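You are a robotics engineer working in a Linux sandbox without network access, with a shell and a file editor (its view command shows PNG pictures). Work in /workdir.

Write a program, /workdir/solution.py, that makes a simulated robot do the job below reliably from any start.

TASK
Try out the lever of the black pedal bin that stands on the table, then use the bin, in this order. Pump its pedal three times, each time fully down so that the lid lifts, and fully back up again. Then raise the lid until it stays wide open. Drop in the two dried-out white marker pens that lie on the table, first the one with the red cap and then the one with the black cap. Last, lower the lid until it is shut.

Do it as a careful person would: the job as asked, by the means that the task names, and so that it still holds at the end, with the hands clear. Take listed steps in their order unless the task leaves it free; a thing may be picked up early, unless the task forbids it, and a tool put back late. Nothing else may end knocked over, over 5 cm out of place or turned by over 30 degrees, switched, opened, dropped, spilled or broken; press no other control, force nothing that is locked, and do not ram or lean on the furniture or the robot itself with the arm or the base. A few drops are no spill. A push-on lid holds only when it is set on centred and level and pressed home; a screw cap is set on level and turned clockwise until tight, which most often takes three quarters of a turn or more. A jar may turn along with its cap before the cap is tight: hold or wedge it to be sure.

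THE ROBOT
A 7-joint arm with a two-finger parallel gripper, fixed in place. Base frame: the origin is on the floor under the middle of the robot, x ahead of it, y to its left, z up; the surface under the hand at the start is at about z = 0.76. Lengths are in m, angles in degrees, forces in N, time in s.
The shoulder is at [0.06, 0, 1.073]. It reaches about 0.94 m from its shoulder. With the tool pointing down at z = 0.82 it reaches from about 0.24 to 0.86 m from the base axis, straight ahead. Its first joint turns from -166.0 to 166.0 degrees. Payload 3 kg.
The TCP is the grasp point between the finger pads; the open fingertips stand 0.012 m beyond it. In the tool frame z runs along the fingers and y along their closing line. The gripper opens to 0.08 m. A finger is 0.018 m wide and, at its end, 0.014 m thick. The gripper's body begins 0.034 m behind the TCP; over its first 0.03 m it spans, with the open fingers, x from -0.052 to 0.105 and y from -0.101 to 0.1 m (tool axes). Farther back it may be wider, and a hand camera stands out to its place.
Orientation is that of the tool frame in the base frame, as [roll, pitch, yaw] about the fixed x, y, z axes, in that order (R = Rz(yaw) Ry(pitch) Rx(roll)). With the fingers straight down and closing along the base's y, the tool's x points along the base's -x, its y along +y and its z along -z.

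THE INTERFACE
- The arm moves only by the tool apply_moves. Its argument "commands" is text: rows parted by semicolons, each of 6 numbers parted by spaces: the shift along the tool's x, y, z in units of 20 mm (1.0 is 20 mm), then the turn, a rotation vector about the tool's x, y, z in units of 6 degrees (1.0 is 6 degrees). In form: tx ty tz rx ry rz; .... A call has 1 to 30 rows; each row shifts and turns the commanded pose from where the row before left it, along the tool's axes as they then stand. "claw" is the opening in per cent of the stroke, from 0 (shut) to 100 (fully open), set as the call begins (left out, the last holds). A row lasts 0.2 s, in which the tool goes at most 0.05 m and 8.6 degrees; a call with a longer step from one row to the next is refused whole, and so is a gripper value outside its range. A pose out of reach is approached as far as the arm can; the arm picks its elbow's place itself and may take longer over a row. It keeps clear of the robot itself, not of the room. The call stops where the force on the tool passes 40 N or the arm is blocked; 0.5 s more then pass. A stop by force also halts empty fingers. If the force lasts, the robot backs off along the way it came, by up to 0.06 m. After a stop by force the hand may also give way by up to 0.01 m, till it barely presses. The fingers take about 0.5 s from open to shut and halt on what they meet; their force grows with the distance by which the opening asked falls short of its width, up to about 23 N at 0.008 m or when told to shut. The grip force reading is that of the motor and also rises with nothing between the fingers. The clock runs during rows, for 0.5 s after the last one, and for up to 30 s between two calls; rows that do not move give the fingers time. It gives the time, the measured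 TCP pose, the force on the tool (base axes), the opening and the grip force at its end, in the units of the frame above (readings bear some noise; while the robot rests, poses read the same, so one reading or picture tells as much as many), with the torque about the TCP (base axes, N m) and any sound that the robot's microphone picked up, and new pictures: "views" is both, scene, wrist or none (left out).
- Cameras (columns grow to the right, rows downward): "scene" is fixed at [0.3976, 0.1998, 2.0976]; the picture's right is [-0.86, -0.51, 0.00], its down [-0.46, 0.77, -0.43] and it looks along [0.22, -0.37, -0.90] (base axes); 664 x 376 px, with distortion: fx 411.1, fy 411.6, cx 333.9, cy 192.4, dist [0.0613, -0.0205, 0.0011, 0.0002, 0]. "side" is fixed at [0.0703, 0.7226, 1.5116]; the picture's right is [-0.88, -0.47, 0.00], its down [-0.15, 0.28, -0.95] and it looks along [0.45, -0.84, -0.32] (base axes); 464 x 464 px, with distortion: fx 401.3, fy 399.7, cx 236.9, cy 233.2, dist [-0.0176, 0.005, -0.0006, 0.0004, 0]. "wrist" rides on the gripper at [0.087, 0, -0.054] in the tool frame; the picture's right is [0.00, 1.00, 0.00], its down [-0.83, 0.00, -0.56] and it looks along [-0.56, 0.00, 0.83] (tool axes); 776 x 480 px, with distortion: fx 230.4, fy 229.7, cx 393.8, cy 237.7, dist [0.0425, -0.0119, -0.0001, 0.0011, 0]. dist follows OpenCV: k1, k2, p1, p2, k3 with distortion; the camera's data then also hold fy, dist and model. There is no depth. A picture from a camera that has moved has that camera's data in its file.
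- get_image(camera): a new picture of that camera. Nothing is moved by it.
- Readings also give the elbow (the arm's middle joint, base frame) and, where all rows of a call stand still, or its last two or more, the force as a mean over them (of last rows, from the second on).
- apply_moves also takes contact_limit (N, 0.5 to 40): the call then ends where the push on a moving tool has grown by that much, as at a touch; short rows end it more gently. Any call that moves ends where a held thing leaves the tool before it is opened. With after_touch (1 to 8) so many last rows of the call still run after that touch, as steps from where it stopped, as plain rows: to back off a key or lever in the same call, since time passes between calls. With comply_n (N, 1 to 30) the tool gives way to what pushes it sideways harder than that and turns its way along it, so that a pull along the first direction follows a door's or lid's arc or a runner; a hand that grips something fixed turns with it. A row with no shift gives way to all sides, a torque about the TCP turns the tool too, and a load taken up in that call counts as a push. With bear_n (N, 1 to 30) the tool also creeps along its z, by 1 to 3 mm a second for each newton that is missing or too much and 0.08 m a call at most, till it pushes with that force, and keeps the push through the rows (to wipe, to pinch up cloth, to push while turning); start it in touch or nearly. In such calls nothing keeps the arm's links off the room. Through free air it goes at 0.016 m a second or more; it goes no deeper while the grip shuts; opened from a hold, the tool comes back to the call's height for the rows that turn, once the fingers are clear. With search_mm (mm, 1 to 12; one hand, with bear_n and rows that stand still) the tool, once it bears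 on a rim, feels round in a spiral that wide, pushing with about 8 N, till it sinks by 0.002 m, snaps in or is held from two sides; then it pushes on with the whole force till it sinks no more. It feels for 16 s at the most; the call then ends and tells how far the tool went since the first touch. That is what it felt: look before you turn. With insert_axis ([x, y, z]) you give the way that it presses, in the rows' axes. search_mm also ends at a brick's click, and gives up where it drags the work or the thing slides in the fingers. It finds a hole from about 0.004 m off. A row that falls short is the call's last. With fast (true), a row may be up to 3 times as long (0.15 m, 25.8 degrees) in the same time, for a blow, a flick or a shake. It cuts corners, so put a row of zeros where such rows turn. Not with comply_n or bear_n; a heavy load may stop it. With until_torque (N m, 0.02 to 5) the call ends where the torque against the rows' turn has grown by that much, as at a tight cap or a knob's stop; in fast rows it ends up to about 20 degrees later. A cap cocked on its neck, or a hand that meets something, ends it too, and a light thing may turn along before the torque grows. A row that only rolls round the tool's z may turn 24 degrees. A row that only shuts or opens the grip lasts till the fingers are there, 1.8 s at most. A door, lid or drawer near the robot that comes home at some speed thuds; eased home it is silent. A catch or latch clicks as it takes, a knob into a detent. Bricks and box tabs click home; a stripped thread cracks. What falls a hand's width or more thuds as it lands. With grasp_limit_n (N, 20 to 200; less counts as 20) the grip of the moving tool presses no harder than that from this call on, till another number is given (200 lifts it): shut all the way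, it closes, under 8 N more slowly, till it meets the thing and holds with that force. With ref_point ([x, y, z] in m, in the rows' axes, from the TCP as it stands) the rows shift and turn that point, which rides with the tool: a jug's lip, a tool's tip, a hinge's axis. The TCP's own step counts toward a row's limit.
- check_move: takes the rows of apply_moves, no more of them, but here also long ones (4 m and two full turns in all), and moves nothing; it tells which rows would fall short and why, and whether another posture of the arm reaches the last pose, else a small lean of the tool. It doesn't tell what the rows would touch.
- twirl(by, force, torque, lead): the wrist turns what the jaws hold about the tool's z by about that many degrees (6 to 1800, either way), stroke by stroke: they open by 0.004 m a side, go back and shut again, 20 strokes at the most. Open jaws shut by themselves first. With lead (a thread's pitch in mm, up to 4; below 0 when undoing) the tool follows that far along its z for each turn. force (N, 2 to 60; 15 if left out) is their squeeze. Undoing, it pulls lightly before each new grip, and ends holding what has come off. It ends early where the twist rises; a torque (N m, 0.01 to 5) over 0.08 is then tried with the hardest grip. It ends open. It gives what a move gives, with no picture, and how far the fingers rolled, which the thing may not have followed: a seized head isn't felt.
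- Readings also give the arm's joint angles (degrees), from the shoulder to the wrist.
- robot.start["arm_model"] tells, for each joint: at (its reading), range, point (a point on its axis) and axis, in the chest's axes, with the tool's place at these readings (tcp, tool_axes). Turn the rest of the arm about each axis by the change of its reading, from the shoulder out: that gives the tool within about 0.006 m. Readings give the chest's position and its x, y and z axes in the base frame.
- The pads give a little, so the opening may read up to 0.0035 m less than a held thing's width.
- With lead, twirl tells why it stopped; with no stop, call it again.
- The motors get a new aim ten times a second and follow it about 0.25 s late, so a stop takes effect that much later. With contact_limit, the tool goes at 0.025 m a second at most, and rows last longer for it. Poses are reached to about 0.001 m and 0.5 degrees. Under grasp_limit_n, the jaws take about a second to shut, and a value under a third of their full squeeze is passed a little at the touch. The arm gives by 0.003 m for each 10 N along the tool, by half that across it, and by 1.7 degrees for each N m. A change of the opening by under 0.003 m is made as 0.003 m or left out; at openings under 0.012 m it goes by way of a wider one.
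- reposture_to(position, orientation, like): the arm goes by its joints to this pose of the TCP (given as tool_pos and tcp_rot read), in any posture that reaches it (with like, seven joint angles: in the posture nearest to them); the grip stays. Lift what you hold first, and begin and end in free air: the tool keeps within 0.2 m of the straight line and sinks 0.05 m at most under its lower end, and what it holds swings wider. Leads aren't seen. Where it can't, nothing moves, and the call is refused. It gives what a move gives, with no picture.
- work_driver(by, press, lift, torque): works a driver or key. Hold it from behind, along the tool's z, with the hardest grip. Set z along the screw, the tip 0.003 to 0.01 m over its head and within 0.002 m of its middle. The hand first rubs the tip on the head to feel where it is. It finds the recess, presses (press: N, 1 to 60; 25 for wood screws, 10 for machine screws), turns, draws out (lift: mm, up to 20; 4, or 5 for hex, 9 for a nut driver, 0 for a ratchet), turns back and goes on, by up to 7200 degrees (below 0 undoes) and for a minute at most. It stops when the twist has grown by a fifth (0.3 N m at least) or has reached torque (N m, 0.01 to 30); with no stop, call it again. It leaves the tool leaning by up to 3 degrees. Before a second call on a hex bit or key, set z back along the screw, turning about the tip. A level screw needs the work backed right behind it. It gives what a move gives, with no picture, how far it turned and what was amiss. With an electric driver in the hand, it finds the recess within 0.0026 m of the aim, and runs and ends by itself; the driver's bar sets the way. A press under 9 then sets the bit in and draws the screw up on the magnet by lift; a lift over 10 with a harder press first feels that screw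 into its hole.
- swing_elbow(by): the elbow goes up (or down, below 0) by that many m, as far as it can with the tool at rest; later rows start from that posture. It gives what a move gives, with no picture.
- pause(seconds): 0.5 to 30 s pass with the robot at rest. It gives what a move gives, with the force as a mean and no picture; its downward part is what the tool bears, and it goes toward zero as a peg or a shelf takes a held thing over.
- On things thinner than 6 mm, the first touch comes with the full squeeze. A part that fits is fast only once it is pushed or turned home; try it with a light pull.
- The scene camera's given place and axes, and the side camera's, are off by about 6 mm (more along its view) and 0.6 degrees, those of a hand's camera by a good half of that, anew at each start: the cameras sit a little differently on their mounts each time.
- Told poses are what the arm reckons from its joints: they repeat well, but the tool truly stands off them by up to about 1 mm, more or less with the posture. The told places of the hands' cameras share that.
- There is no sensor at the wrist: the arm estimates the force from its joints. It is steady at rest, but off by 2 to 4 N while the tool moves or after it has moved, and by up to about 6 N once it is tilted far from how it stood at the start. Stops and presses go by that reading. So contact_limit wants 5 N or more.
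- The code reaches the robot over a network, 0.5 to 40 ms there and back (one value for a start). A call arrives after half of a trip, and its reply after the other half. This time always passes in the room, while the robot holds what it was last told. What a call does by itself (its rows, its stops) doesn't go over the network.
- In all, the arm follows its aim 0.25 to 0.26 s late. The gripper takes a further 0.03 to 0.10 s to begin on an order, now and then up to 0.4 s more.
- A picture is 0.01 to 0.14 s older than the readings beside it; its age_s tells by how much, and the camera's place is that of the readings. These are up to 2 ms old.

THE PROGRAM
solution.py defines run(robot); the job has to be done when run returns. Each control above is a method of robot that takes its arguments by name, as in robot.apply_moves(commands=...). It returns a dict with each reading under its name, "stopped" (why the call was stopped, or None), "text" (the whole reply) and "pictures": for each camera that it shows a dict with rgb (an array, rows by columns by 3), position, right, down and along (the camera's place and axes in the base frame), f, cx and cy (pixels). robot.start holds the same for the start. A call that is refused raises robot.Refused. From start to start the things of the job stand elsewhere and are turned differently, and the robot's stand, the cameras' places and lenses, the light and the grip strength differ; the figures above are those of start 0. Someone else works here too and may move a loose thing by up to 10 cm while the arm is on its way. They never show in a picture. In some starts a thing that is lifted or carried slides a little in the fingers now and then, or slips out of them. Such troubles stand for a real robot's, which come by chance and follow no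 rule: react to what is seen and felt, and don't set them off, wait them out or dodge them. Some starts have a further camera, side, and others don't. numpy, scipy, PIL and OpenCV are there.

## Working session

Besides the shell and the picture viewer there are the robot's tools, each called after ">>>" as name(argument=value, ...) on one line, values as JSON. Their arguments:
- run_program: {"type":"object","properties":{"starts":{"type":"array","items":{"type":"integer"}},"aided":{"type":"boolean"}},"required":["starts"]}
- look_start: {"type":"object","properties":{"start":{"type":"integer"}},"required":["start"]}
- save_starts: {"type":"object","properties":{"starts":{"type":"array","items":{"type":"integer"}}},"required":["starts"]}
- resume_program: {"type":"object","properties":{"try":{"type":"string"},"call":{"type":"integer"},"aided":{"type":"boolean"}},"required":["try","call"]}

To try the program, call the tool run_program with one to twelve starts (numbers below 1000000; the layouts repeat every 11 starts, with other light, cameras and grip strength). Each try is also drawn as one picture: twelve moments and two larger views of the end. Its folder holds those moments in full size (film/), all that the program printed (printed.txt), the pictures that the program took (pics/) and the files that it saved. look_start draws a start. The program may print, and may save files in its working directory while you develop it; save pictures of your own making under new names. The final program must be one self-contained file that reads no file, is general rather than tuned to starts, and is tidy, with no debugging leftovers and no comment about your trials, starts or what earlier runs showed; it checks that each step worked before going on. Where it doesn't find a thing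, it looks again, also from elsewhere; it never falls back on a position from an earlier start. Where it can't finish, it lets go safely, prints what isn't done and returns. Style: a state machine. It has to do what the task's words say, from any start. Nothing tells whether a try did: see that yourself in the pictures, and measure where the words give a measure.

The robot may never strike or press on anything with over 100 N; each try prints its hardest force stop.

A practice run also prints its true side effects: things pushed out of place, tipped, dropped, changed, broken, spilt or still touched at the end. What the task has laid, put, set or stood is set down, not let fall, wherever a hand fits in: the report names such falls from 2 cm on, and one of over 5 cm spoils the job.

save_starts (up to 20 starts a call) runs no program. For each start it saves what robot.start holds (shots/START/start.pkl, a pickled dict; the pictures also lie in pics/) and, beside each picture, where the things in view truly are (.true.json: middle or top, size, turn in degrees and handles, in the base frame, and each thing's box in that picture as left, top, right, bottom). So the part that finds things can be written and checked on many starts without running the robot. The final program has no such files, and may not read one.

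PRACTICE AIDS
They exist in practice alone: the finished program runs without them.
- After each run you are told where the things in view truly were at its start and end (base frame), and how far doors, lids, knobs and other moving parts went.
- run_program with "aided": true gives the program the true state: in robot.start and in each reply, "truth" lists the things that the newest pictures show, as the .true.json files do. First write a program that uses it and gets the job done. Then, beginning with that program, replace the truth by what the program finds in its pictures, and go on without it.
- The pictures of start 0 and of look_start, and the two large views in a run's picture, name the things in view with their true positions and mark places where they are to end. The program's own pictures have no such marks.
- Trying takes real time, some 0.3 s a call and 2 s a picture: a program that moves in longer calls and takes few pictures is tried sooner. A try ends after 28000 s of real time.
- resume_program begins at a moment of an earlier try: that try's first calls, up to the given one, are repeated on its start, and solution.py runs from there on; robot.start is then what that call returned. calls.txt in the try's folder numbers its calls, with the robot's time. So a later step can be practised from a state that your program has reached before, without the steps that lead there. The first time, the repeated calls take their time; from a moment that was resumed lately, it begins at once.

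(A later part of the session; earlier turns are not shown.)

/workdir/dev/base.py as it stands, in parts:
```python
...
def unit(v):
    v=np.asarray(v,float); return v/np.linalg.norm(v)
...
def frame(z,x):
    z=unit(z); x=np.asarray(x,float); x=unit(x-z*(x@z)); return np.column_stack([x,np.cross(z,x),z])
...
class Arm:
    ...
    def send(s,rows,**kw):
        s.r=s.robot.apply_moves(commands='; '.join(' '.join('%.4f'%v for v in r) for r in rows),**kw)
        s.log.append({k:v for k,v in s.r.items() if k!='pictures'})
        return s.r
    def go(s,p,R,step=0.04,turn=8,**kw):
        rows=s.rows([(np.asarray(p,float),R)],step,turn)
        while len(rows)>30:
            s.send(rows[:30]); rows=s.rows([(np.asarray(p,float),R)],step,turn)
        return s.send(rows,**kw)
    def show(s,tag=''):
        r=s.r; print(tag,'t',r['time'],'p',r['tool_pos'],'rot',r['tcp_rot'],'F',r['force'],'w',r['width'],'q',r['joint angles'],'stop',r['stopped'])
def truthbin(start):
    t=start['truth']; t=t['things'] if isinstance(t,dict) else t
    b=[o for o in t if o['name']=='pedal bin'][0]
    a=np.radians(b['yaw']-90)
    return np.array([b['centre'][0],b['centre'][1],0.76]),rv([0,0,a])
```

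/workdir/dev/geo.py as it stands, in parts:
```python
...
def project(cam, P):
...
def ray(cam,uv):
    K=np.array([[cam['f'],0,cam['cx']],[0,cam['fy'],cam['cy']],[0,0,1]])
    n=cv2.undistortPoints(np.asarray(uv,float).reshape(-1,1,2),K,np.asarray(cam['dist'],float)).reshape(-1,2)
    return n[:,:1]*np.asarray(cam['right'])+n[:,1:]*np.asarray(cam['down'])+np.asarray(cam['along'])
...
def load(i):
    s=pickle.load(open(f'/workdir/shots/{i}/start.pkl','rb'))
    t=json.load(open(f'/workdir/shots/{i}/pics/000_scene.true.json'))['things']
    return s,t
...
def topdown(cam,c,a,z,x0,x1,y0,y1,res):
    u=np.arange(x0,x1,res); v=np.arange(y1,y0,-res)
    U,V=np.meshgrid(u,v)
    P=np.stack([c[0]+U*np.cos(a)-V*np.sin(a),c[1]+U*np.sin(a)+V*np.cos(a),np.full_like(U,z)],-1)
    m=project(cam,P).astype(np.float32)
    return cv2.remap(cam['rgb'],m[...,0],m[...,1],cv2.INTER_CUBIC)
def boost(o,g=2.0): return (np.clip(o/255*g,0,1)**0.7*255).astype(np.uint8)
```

>>> run_program(starts=[0], aided=true)

```text
start 0: the program ran to its end; ended at 17 s after 17 calls; force stops 0; side effects: none; picture: runs/002_start0/film.png
truly, at the start (base frame, m): pedal middle [0.754, 0.1, 0.799], turned to -0.0 degrees (shut 0.0, open 6.0); pedal bin lid middle [0.754, -0.049, 1.123], turned to -0.0 degrees (shut 0.0, open 94.0); marker pen middle [0.588, -0.134, 0.769], turned -104.0 degrees; pedal bin middle [0.754, -0.05, 0.932], turned 180.0 degrees; marker pen middle [0.411, -0.084, 0.769], turned -136.0 degrees
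truly, at the end (base frame, m): pedal middle [0.754, 0.1, 0.799], turned to -0.0 degrees (shut 0.0, open 6.0); pedal bin lid middle [0.754, -0.049, 1.123], turned to -0.0 degrees (shut 0.0, open 94.0); marker pen middle [0.588, -0.134, 0.769], turned -104.0 degrees; pedal bin middle [0.754, -0.05, 0.932], turned 180.0 degrees; marker pen middle [0.411, -0.084, 0.769], turned -136.0 degrees
truly, parts that move: pedal turns from 0 (shut) to 6 (open) degrees: -0 at the start, -0 to -0 on the way, -0 at the end; pedal bin lid turns from 0 (shut) to 94 (open) degrees: -0 at the start, -0 to -0 on the way, -0 at the end
now': -0.0, 'shut_open': [0.0, 94.0]}, {'name': 'marker pen', 'centre': [0.588, -0.134, 0.769], 'size': [0.135, 0.02, 0.018], 'yaw': -104.0, 'tilt': 0, 'foot_top_z': [0.76, 0.778]}, {'name': 'pedal bin', 'centre': [0.754, -0.05, 0.932], 'size': [0.25, 0.25, 0.345], 'yaw': 180.0, 'tilt': 0, 'foot_top_z': [0.76, 1.105]}, {'name': 'marker pen', 'centre': [0.411, -0.084, 0.769], 'size': [0.135, 0.02, 0.018], 'yaw': -136.0, 'tilt': 0, 'foot_top_z': [0.76, 0.778]}]
0 t 2.2 p [0.5921, -0.0028, 1.3588] rot [-177.3, 1.2, 179.4] F [1.5, 2.1, -0.4] w 0.08 q [0.8, 1.2, 0.1, 74.2, -2.8, 103.5, 0.9] stop None
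  want [ 0.5922 -0.0037  1.3581]
time: 2.2
tool_pos: [0.5921, -0.0028, 1.3588]
tcp_rot: [-177.3, 1.2, 179.4]
force: [1.5, 2.1, -0.4]
wrist_torque: [-0.31, 0.26, 0.15]
width: 0.08
finger_force: 0.1
joint angles: [0.8, 1.2, 0.1, 74.2, -2.8, 103.5, 0.9]
elbow: [0.149, 0.001, 1.3871]
joints allow a turn about the tool's z of: [110.0, -210.0]
chest position: [-0.0001, 0.0, 1.0732]
chest axes: [[1.0, 0.0, 0.0002], [0.0, 1.0, 0.0], [-0.0002, 0.0, 1.0]]
dict_keys(['stopped', 'text', 'time', 'tool_pos', 'tcp_rot', 'force', 'wrist_torque', 'width', 'finger_force', 'joint angles', 'elbow', "joints allow a turn about the tool's z of", 'chest position', 'chest axes', 'truth', 'pictures'])
1 t 4.3 p [0.6834, 0.0766, 1.2712] rot [-171.2, 3.1, 177.8] F [1.6, 1.8, -0.5] w 0.08 q [7.0, 14.6, 4.0, 70.4, -10.3, 93.9, 12.4] stop None
  want [0.6833 0.0783 1.2713]
2 t 5.5 p [0.724, 0.0984, 1.2131] rot [-170.9, 4.2, 177.8] F [1.9, 1.7, -1.5] w 0.08 q [8.2, 21.0, 4.2, 70.0, -11.4, 87.3, 15.0] stop None
  want [0.7244 0.0981 1.2134]
3 t 7.3 p [0.6334, 0.1659, 1.1886] rot [179.6, 36.7, 141.2] F [2.3, 1.4, -0.7] w 0.08 q [16.4, -3.8, 7.2, 113.1, -37.9, 57.8, 79.4] stop None
  want [0.6337 0.1662 1.1882]
4 t 9.2 p [0.5869, 0.1647, 1.1506] rot [-179.5, 55.6, 151.0] F [2.2, 2.3, -0.3] w 0.08 q [14.7, -13.4, 10.6, 133.1, -66.9, 44.7, 99.2] stop None
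  want [0.5856 0.1643 1.1516]
5 t 11.2 p [0.6277, 0.1704, 0.9853] rot [-162.5, 9.7, 178.1] F [1.9, 0.8, -0.4] w 0.08 q [14.4, 12.9, 7.2, 116.1, -27.4, 52.8, 41.9] stop None
  want [0.6278 0.1699 0.9843]
6 t 13.5 p [0.4479, 0.0272, 1.1459] rot [-179.8, 47.7, 166.0] F [2.2, 1.6, -1.1] w 0.08 q [7.1, -51.6, -3.5, 166.8, -42.7, 23.9, 51.1] stop None
  want [0.4496 0.0261 1.1477]
7 t 17.3 p [0.604, -0.194, 1.2611] rot [172.6, 21.2, 179.2] F [1.6, 1.6, -0.6] w 0.08 q [50.8, -20.3, -64.0, 104.9, -6.6, 65.2, -13.6] stop None
  want [ 0.6046 -0.1941  1.2617]
```

```bash
cd /workdir; ls runs/002_start0 runs/002_start0/pics; cat runs/002_start0/calls.txt | cut -c1-200; cat runs/002_start0/pics/001_wrist.json; cd dev; python3 -c "
from geo import *; import glob
fs=sorted(glob.glob('../runs/002_start0/pics/*_wrist.png'))[-8:]
ims=[boost(cv2.imread(f),1.6) for f in fs]
cv2.imwrite('../view/a.png',np.vstack([np.hstack(ims[k:k+2]) for k in range(0,8,2)]))
fs=sorted(glob.glob('../runs/002_start0/pics/*_side.png'))[-8:]
ims=[cv2.imread(f) for f in fs]
cv2.imwrite('../view/b.png',np.vstack([np.hstack(ims[k:k+4]) for k in range(0,8,4)]))
"
```

```text
runs/002_start0:
calls.txt
film
film.png
log.pkl
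pics
printed.txt
solution.py

runs/002_start0/pics:
000_scene.json
000_scene.png
000_side.json
000_side.png
000_wrist.json
000_wrist.png
001_scene.json
001_scene.png
001_wrist.json
001_wrist.png
002_side.json
002_side.png
003_scene.json
003_scene.png
003_wrist.json
003_wrist.png
004_side.json
004_side.png
005_scene.json
005_scene.png
005_wrist.json
005_wrist.png
006_side.json
006_side.png
007_scene.json
007_scene.png
007_wrist.json
007_wrist.png
008_side.json
008_side.png
009_scene.json
009_scene.png
009_wrist.json
009_wrist.png
010_side.json
010_side.png
011_scene.json
011_scene.png
011_wrist.json
011_wrist.png
012_side.json
012_side.png
013_scene.json
013_scene.png
013_wrist.json
013_wrist.png
014_side.json
014_side.png
016_scene.json
016_scene.png
016_wrist.json
016_wrist.png
017_side.json
017_side.png
1 2.2 s apply_moves
2 2.2 s get_image
3 4.3 s apply_moves
4 4.4 s get_image
5 5.5 s apply_moves
6 5.5 s get_image
7 7.3 s apply_moves
8 7.4 s get_image
9 9.2 s apply_moves
10 9.3 s get_image
11 11.2 s apply_moves
12 11.3 s get_image
13 13.5 s apply_moves
14 13.5 s get_image
15 15.3 s apply_moves
16 17.3 s apply_moves
17 17.4 s get_image
{"position": [0.5048, 0.0016, 1.4104], "right": [0.0118, 0.9989, -0.0457], "down": [0.8156, 0.0167, 0.5783], "along": [0.5784, -0.0442, -0.8145], "f": 230.4, "cx": 393.8, "cy": 237.7, "fy": 229.7, "dist": [0.0425, -0.0119, -0.0001, 0.0011, 0], "model": "radial", "age_s": 0.03}
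```

View /workdir/view/a.png

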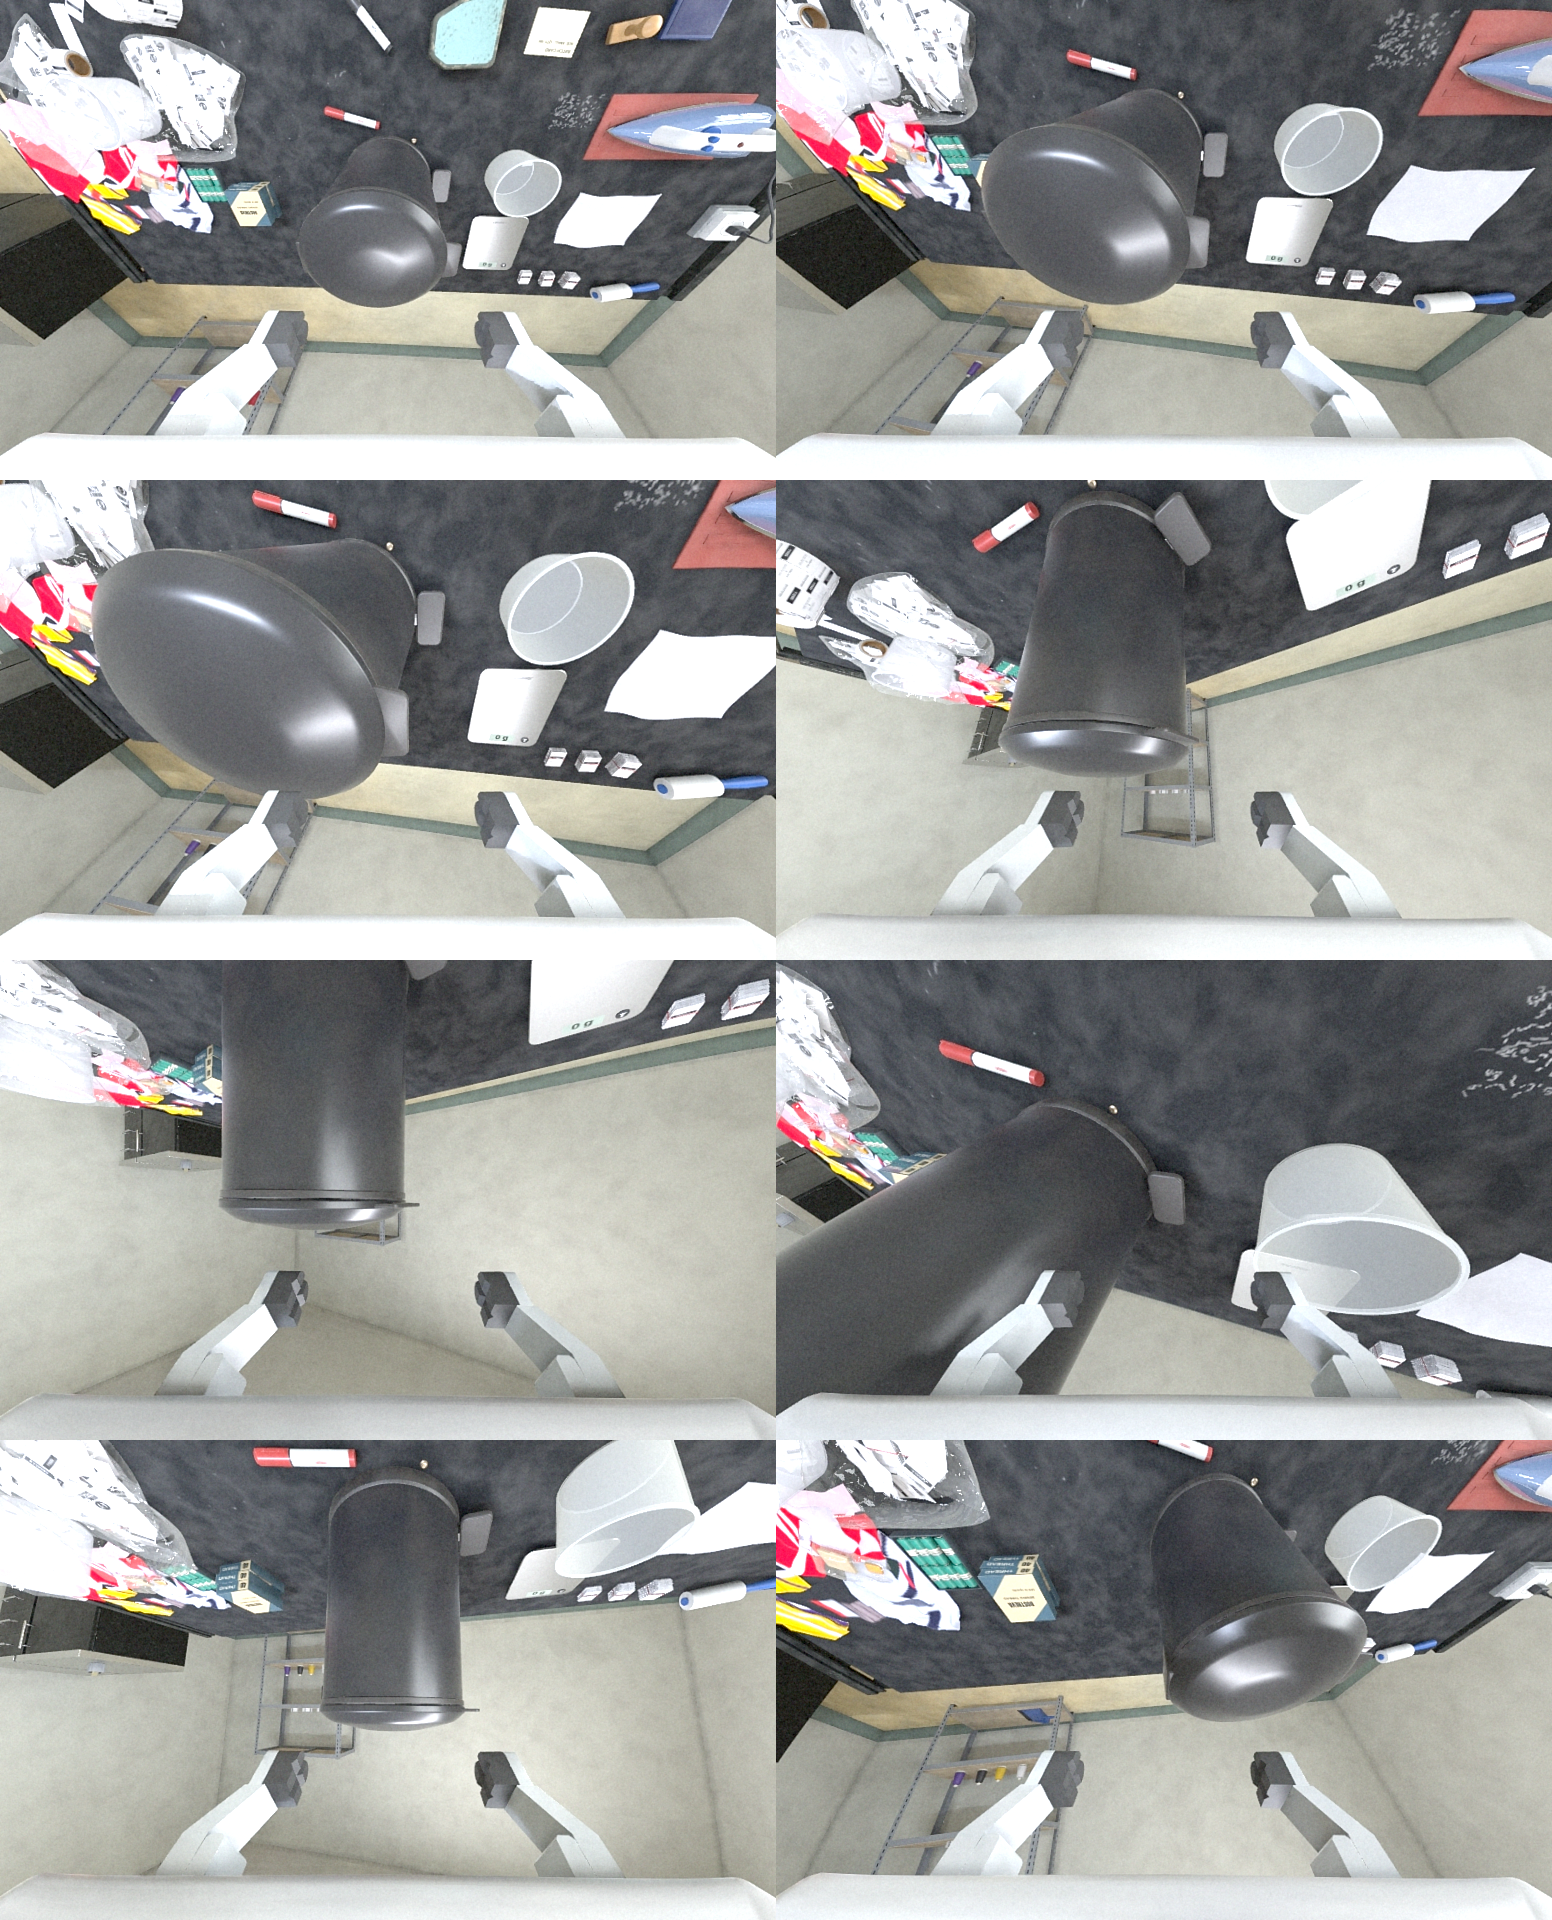

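View /workdir/view/b.png

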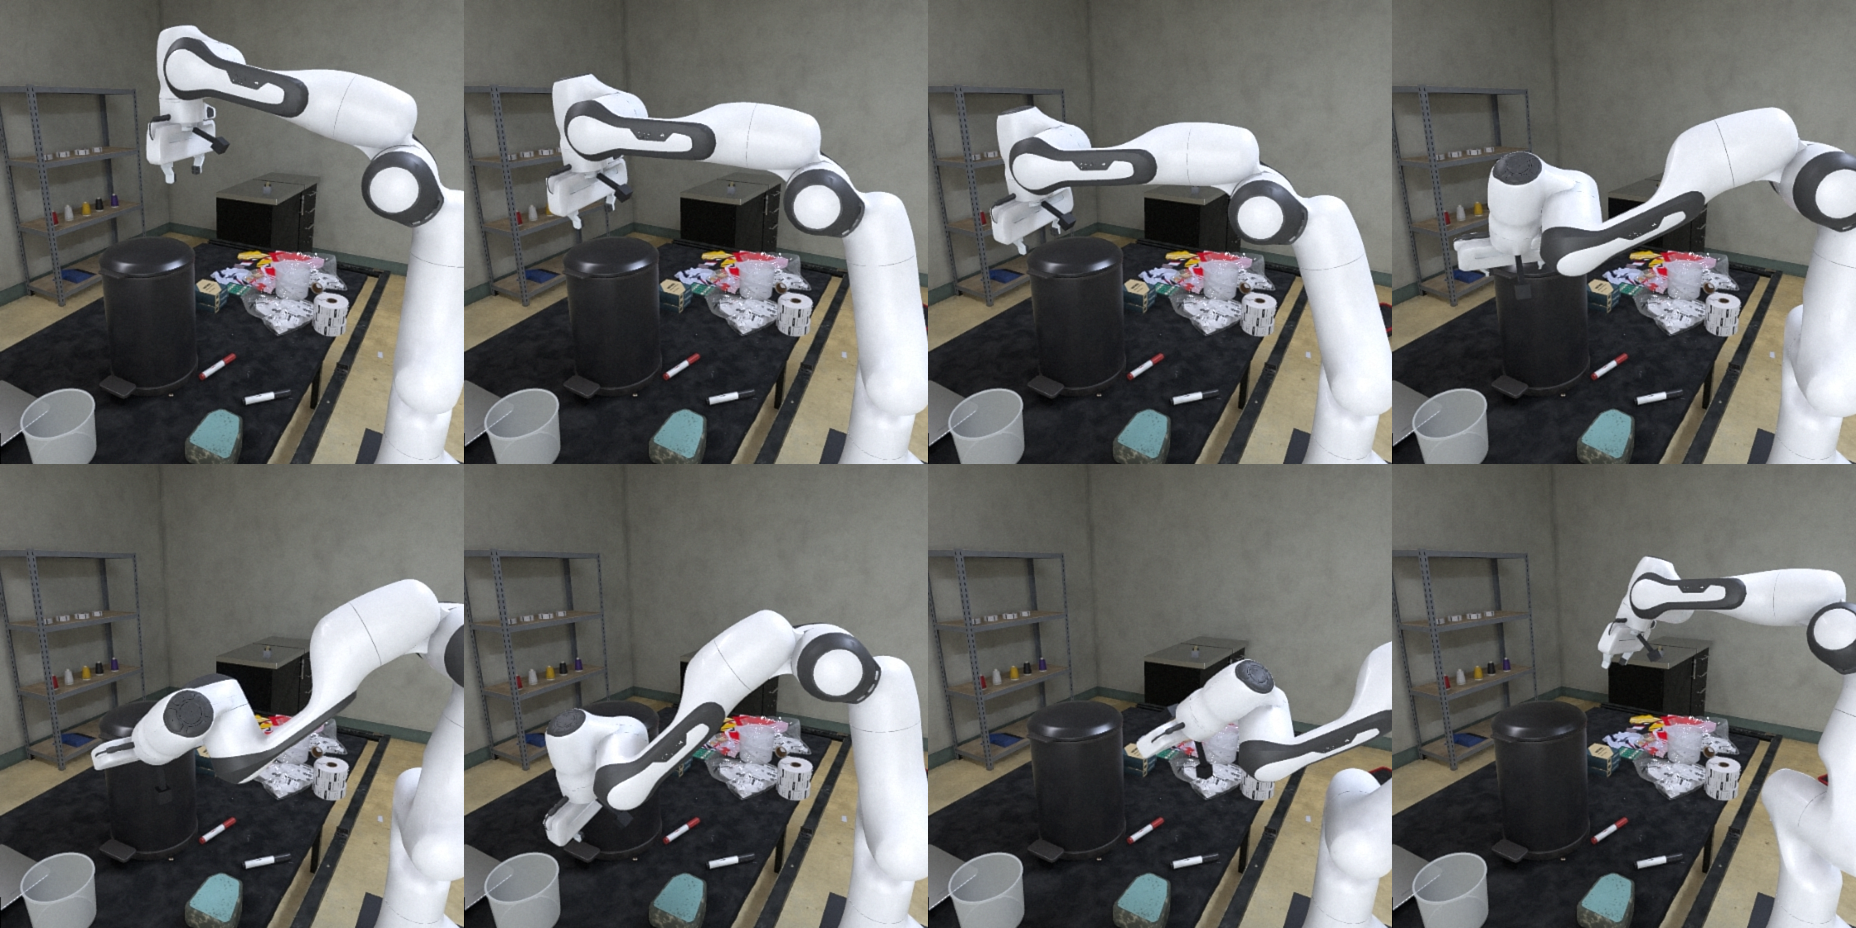

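```bash
cd /workdir/dev; cat >> geo.py <<'EOF'
def loadpic(path):
    cam=json.load(open(path.replace('.png','.json')))
    for k in ('position','right','down','along','dist'): cam[k]=np.array(cam[k],float)
    cam['rgb']=cv2.imread(path)[...,::-1].copy(); return cam
def planeview(cam,o,eu,ev,u0,u1,v0,v1,res,grid=0.01,g=2.5):
    u=np.arange(u0,u1,res); v=np.arange(v1,v0,-res); U,V=np.meshgrid(u,v)
    P=o+U[...,None]*eu+V[...,None]*ev
    m=project(cam,P).astype(np.float32)
    im=boost(cv2.remap(cam['rgb'],m[...,0],m[...,1],cv2.INTER_CUBIC),g)[...,::-1].copy()
    for a in np.arange(np.ceil(u0/grid),u1/grid):
        x=int(round((a*grid-u0)/res))
        if a%2==0: cv2.putText(im,str(int(round(a*grid*100))),(x-5,12),0,0.4,(0,255,255),1)
        for b in np.arange(np.ceil(v0/grid),v1/grid):
            y=int(round((v1-b*grid)/res)); cv2.circle(im,(x,y),1 if a%5==0 and b%5==0 else 0,(0,255,0),-1)
            if b%2==0: cv2.putText(im,str(int(round(b*grid*100))),(0,y+4),0,0.4,(0,255,255),1)
    return im
EOF
python3 -c "
from geo import *
from base import *
s,t=load(0); s['truth']=t; c,B=truthbin(s)
P=lambda n: loadpic(f'../runs/002_start0/pics/{n:03d}_wrist.png')
r1=[planeview(P(n),c+[0,0,0.351],B[:,0],B[:,1],0.06,0.2,-0.07,0.07,0.0003) for n in (3,5)]+[planeview(P(n),c+[0,0,0.044],B[:,0],B[:,1],0.06,0.2,-0.07,0.07,0.0003) for n in (5,11)]
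a=planeview(P(13),c,B[:,0],B[:,2],-0.2,0.2,-0.05,0.42,0.0005)
b=planeview(P(1),c+[0,0,0.351],B[:,0],B[:,1],-0.2,0.2,-0.235,0.235,0.0005)
x=np.hstack(r1); y=np.hstack([a,b[:a.shape[0]]]); y=np.pad(y,((0,0),(0,x.shape[1]-y.shape[1]),(0,0)))
cv2.imwrite('../view/a.png',np.vstack([x,y]))
"
```

```text
(no output)
```

View /workdir/view/a.png

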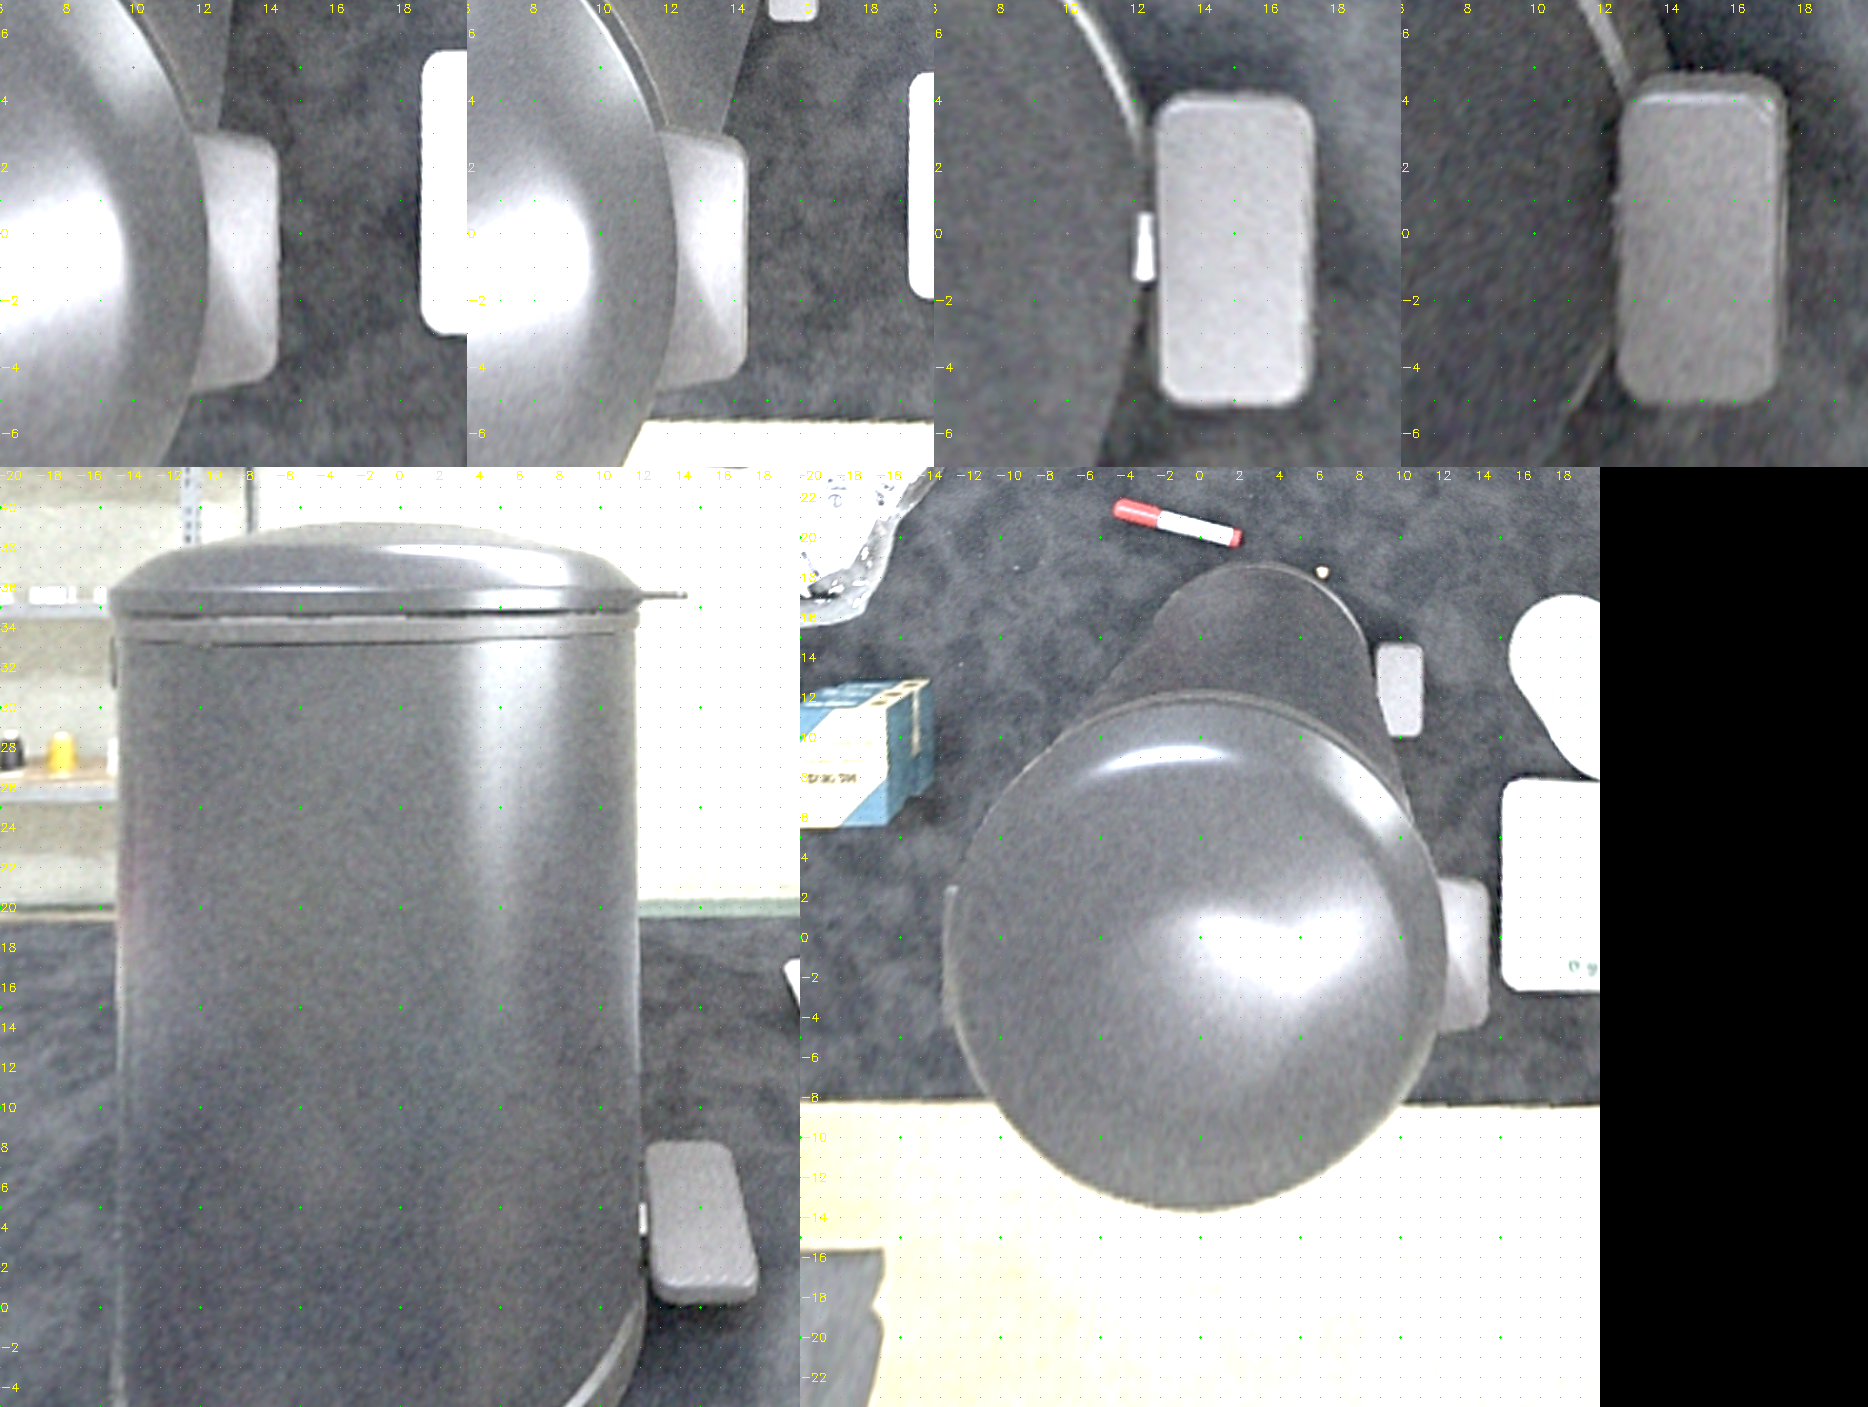

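```bash
cd /workdir/dev; cat > ex2.py <<'EOF'
def run(robot):
    A=Arm(robot); cam=robot.start['pictures']['side']
    c=cam['position']+0.42*cam['along']
    a=unit([cam['along'][0],cam['along'][1],0]); n=np.cross([0,0,1],a)
    p=cam['position']+0.42*a+np.array([0,0,-0.11])
    z=unit(np.array([0,0,-1.])-0.1*a)
    for i,x in enumerate([n*-1,-a,n,]):
        for claw in (100,0):
            r=A.go(p,frame(z,x),claw=claw); A.send([np.zeros(6)]*3); A.show(i)
            robot.get_image(camera='side'); robot.get_image(camera='wrist')
    r=A.go(p+[0,0,0.1],frame(-a,[0,0,-1]),claw=100); A.show('tip'); robot.get_image(camera='side')
    pickle.dump(A.log,open('log.pkl','wb'))
EOF
cat base.py ex2.py > ../solution.py
```

```text
(no output)
```

>>> run_program(starts=[0], aided=true)

```text
start 0: the program ran to its end; ended at 20 s after 26 calls; force stops 0; side effects: none; picture: runs/003_start0/film.png
truly, at the start (base frame, m): pedal middle [0.754, 0.1, 0.799], turned to -0.0 degrees (shut 0.0, open 6.0); pedal bin lid middle [0.754, -0.049, 1.123], turned to -0.0 degrees (shut 0.0, open 94.0); marker pen middle [0.588, -0.134, 0.769], turned -104.0 degrees; pedal bin middle [0.754, -0.05, 0.932], turned 180.0 degrees; marker pen middle [0.411, -0.084, 0.769], turned -136.0 degrees
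truly, at the end (base frame, m): pedal middle [0.754, 0.1, 0.799], turned to -0.0 degrees (shut 0.0, open 6.0); pedal bin lid middle [0.754, -0.049, 1.123], turned to -0.0 degrees (shut 0.0, open 94.0); marker pen middle [0.588, -0.134, 0.769], turned -104.0 degrees; pedal bin middle [0.754, -0.05, 0.932], turned 180.0 degrees; marker pen middle [0.411, -0.084, 0.769], turned -136.0 degrees
truly, parts that move: pedal turns from 0 (shut) to 6 (open) degrees: -0 at the start, -0 to -0 on the way, -0 at the end; pedal bin lid turns from 0 (shut) to 94 (open) degrees: -0 at the start, -0 to -0 on the way, -0 at the end
0 t 4.1 p [0.2691, 0.353, 1.4025] rot [174.4, -0.1, -151.6] F [2.0, -1.2, -0.9] w 0.08 q [10.8, -23.1, 30.8, 88.4, 18.2, 109.8, 17.8] stop None
0 t 6.0 p [0.2691, 0.353, 1.4013] rot [174.4, -0.1, -151.6] F [2.7, 1.0, -0.8] w 0.0 q [10.8, -23.2, 30.8, 88.6, 18.3, 109.6, 17.7] stop None
1 t 10.2 p [0.2695, 0.3529, 1.4008] rot [-179.9, -5.7, 118.0] F [1.7, -0.2, -0.7] w 0.08 q [-9.6, -29.7, 40.6, 87.9, 26.8, 113.2, 100.2] stop None
1 t 12.6 p [0.2693, 0.3525, 1.4021] rot [179.7, -5.7, 118.6] F [1.1, -0.1, -1.1] w 0.0 q [-9.4, -29.8, 40.4, 88.0, 26.8, 113.0, 99.7] stop None
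2 t 16.3 p [0.2693, 0.3526, 1.4] rot [-175.2, -3.1, 61.8] F [1.4, 1.4, -1.3] w 0.08 q [-91.3, -74.4, 16.2, 79.3, 88.9, 167.0, 118.9] stop None
2 t 18.7 p [0.2701, 0.3534, 1.3993] rot [-175.5, -2.5, 61.8] F [1.5, 0.0, -1.2] w 0.0 q [-91.4, -74.3, 16.2, 78.7, 88.5, 167.0, 118.5] stop None
tip t 20.0 p [0.2693, 0.353, 1.3982] rot [-175.2, -2.1, 61.3] F [2.4, -0.3, -0.8] w 0.08 q [-91.4, -74.4, 16.3, 78.6, 88.1, 167.3, 118.6] stop None
```

```bash
cd /workdir/dev; ls ../runs/003_start0/pics | grep png | tr '\n' ' '; python3 -c "
from geo import *
from base import *
import glob
log=pickle.load(open('../runs/003_start0/log.pkl','rb'))
fs=sorted(glob.glob('../runs/003_start0/pics/*_side.png'))[1:]
ims=[]
for k,(f,l) in enumerate(zip(fs[:4],log[1::2])):
    p=np.array(l['tool_pos']); R=Rot.from_euler('xyz',l['tcp_rot'],degrees=True).as_matrix()
    ims.append(planeview(loadpic(f),p,R[:,0] if k<2 else R[:,1],-R[:,2],-0.15,0.15,-0.04,0.28,0.0004,g=1))
cv2.imwrite('../view/a.png',np.vstack([np.hstack(ims[:2]),np.hstack(ims[2:])]))
"
```

```text
000_scene.png 000_side.png 000_wrist.png 003_side.png 004_wrist.png 008_side.png 009_wrist.png 012_side.png 013_wrist.png 017_side.png 018_wrist.png 021_side.png 022_wrist.png 026_side.png 027_wrist.png 029_side.png 
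```

View /workdir/view/a.png

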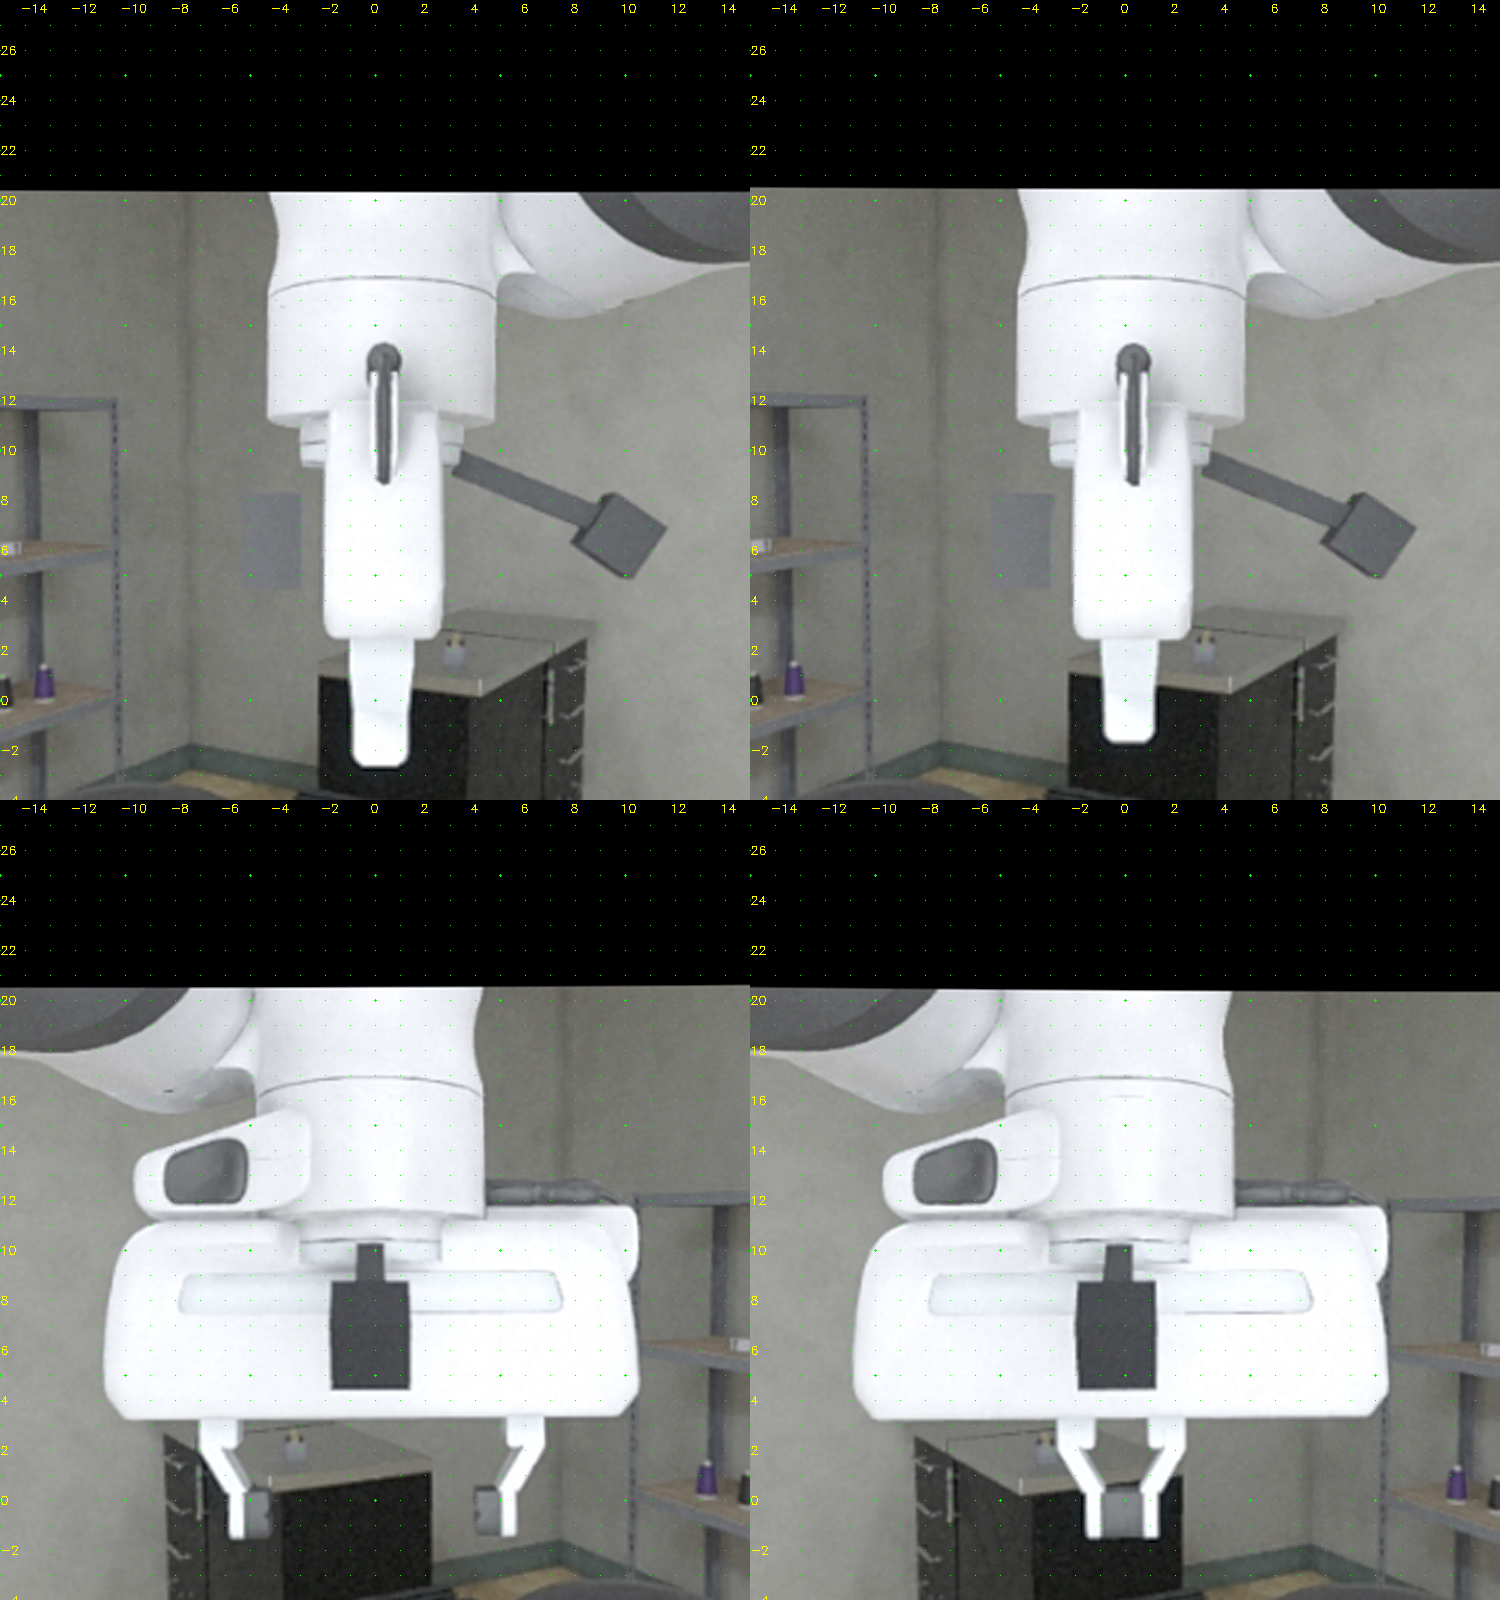

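```bash
cd /workdir/dev; python3 -c "
from geo import *
from base import *
s,t=load(0); s['truth']=t; c,B=truthbin(s)
P=lambda n,k='wrist': loadpic(f'../runs/002_start0/pics/{n:03d}_{k}.png')
def tri(obs):
    A=np.zeros((3,3)); b=np.zeros(3)
    for cam,uv in obs:
        d=unit(ray(cam,[uv])[0]); M=np.eye(3)-np.outer(d,d); A+=M; b+=M@cam['position']
    return B.T@(np.linalg.solve(A,b)-c)
rows=[]
for z in (0.0,0.04,0.06,0.09,0.11):
    ims=[topdown(p,c[:2],np.pi/2,0.76+z,-0.65,0.5,-0.15,0.65,0.002).mean(2) for p in (P(0),P(1),P(0,'side'))]
    rows.append(boost(np.stack(ims,-1),1.3)); cv2.putText(rows[-1],str(z),(10,30),0,1,(0,255,255),2)
rows.append(boost(topdown(P(0),c[:2],np.pi/2,0.76,-0.65,0.5,-0.15,0.65,0.002),1.3)[...,::-1])
cv2.imwrite('../view/a.png',np.vstack([np.hstack(rows[:3]),np.hstack(rows[3:])]))
"
```

```text
(no output)
```

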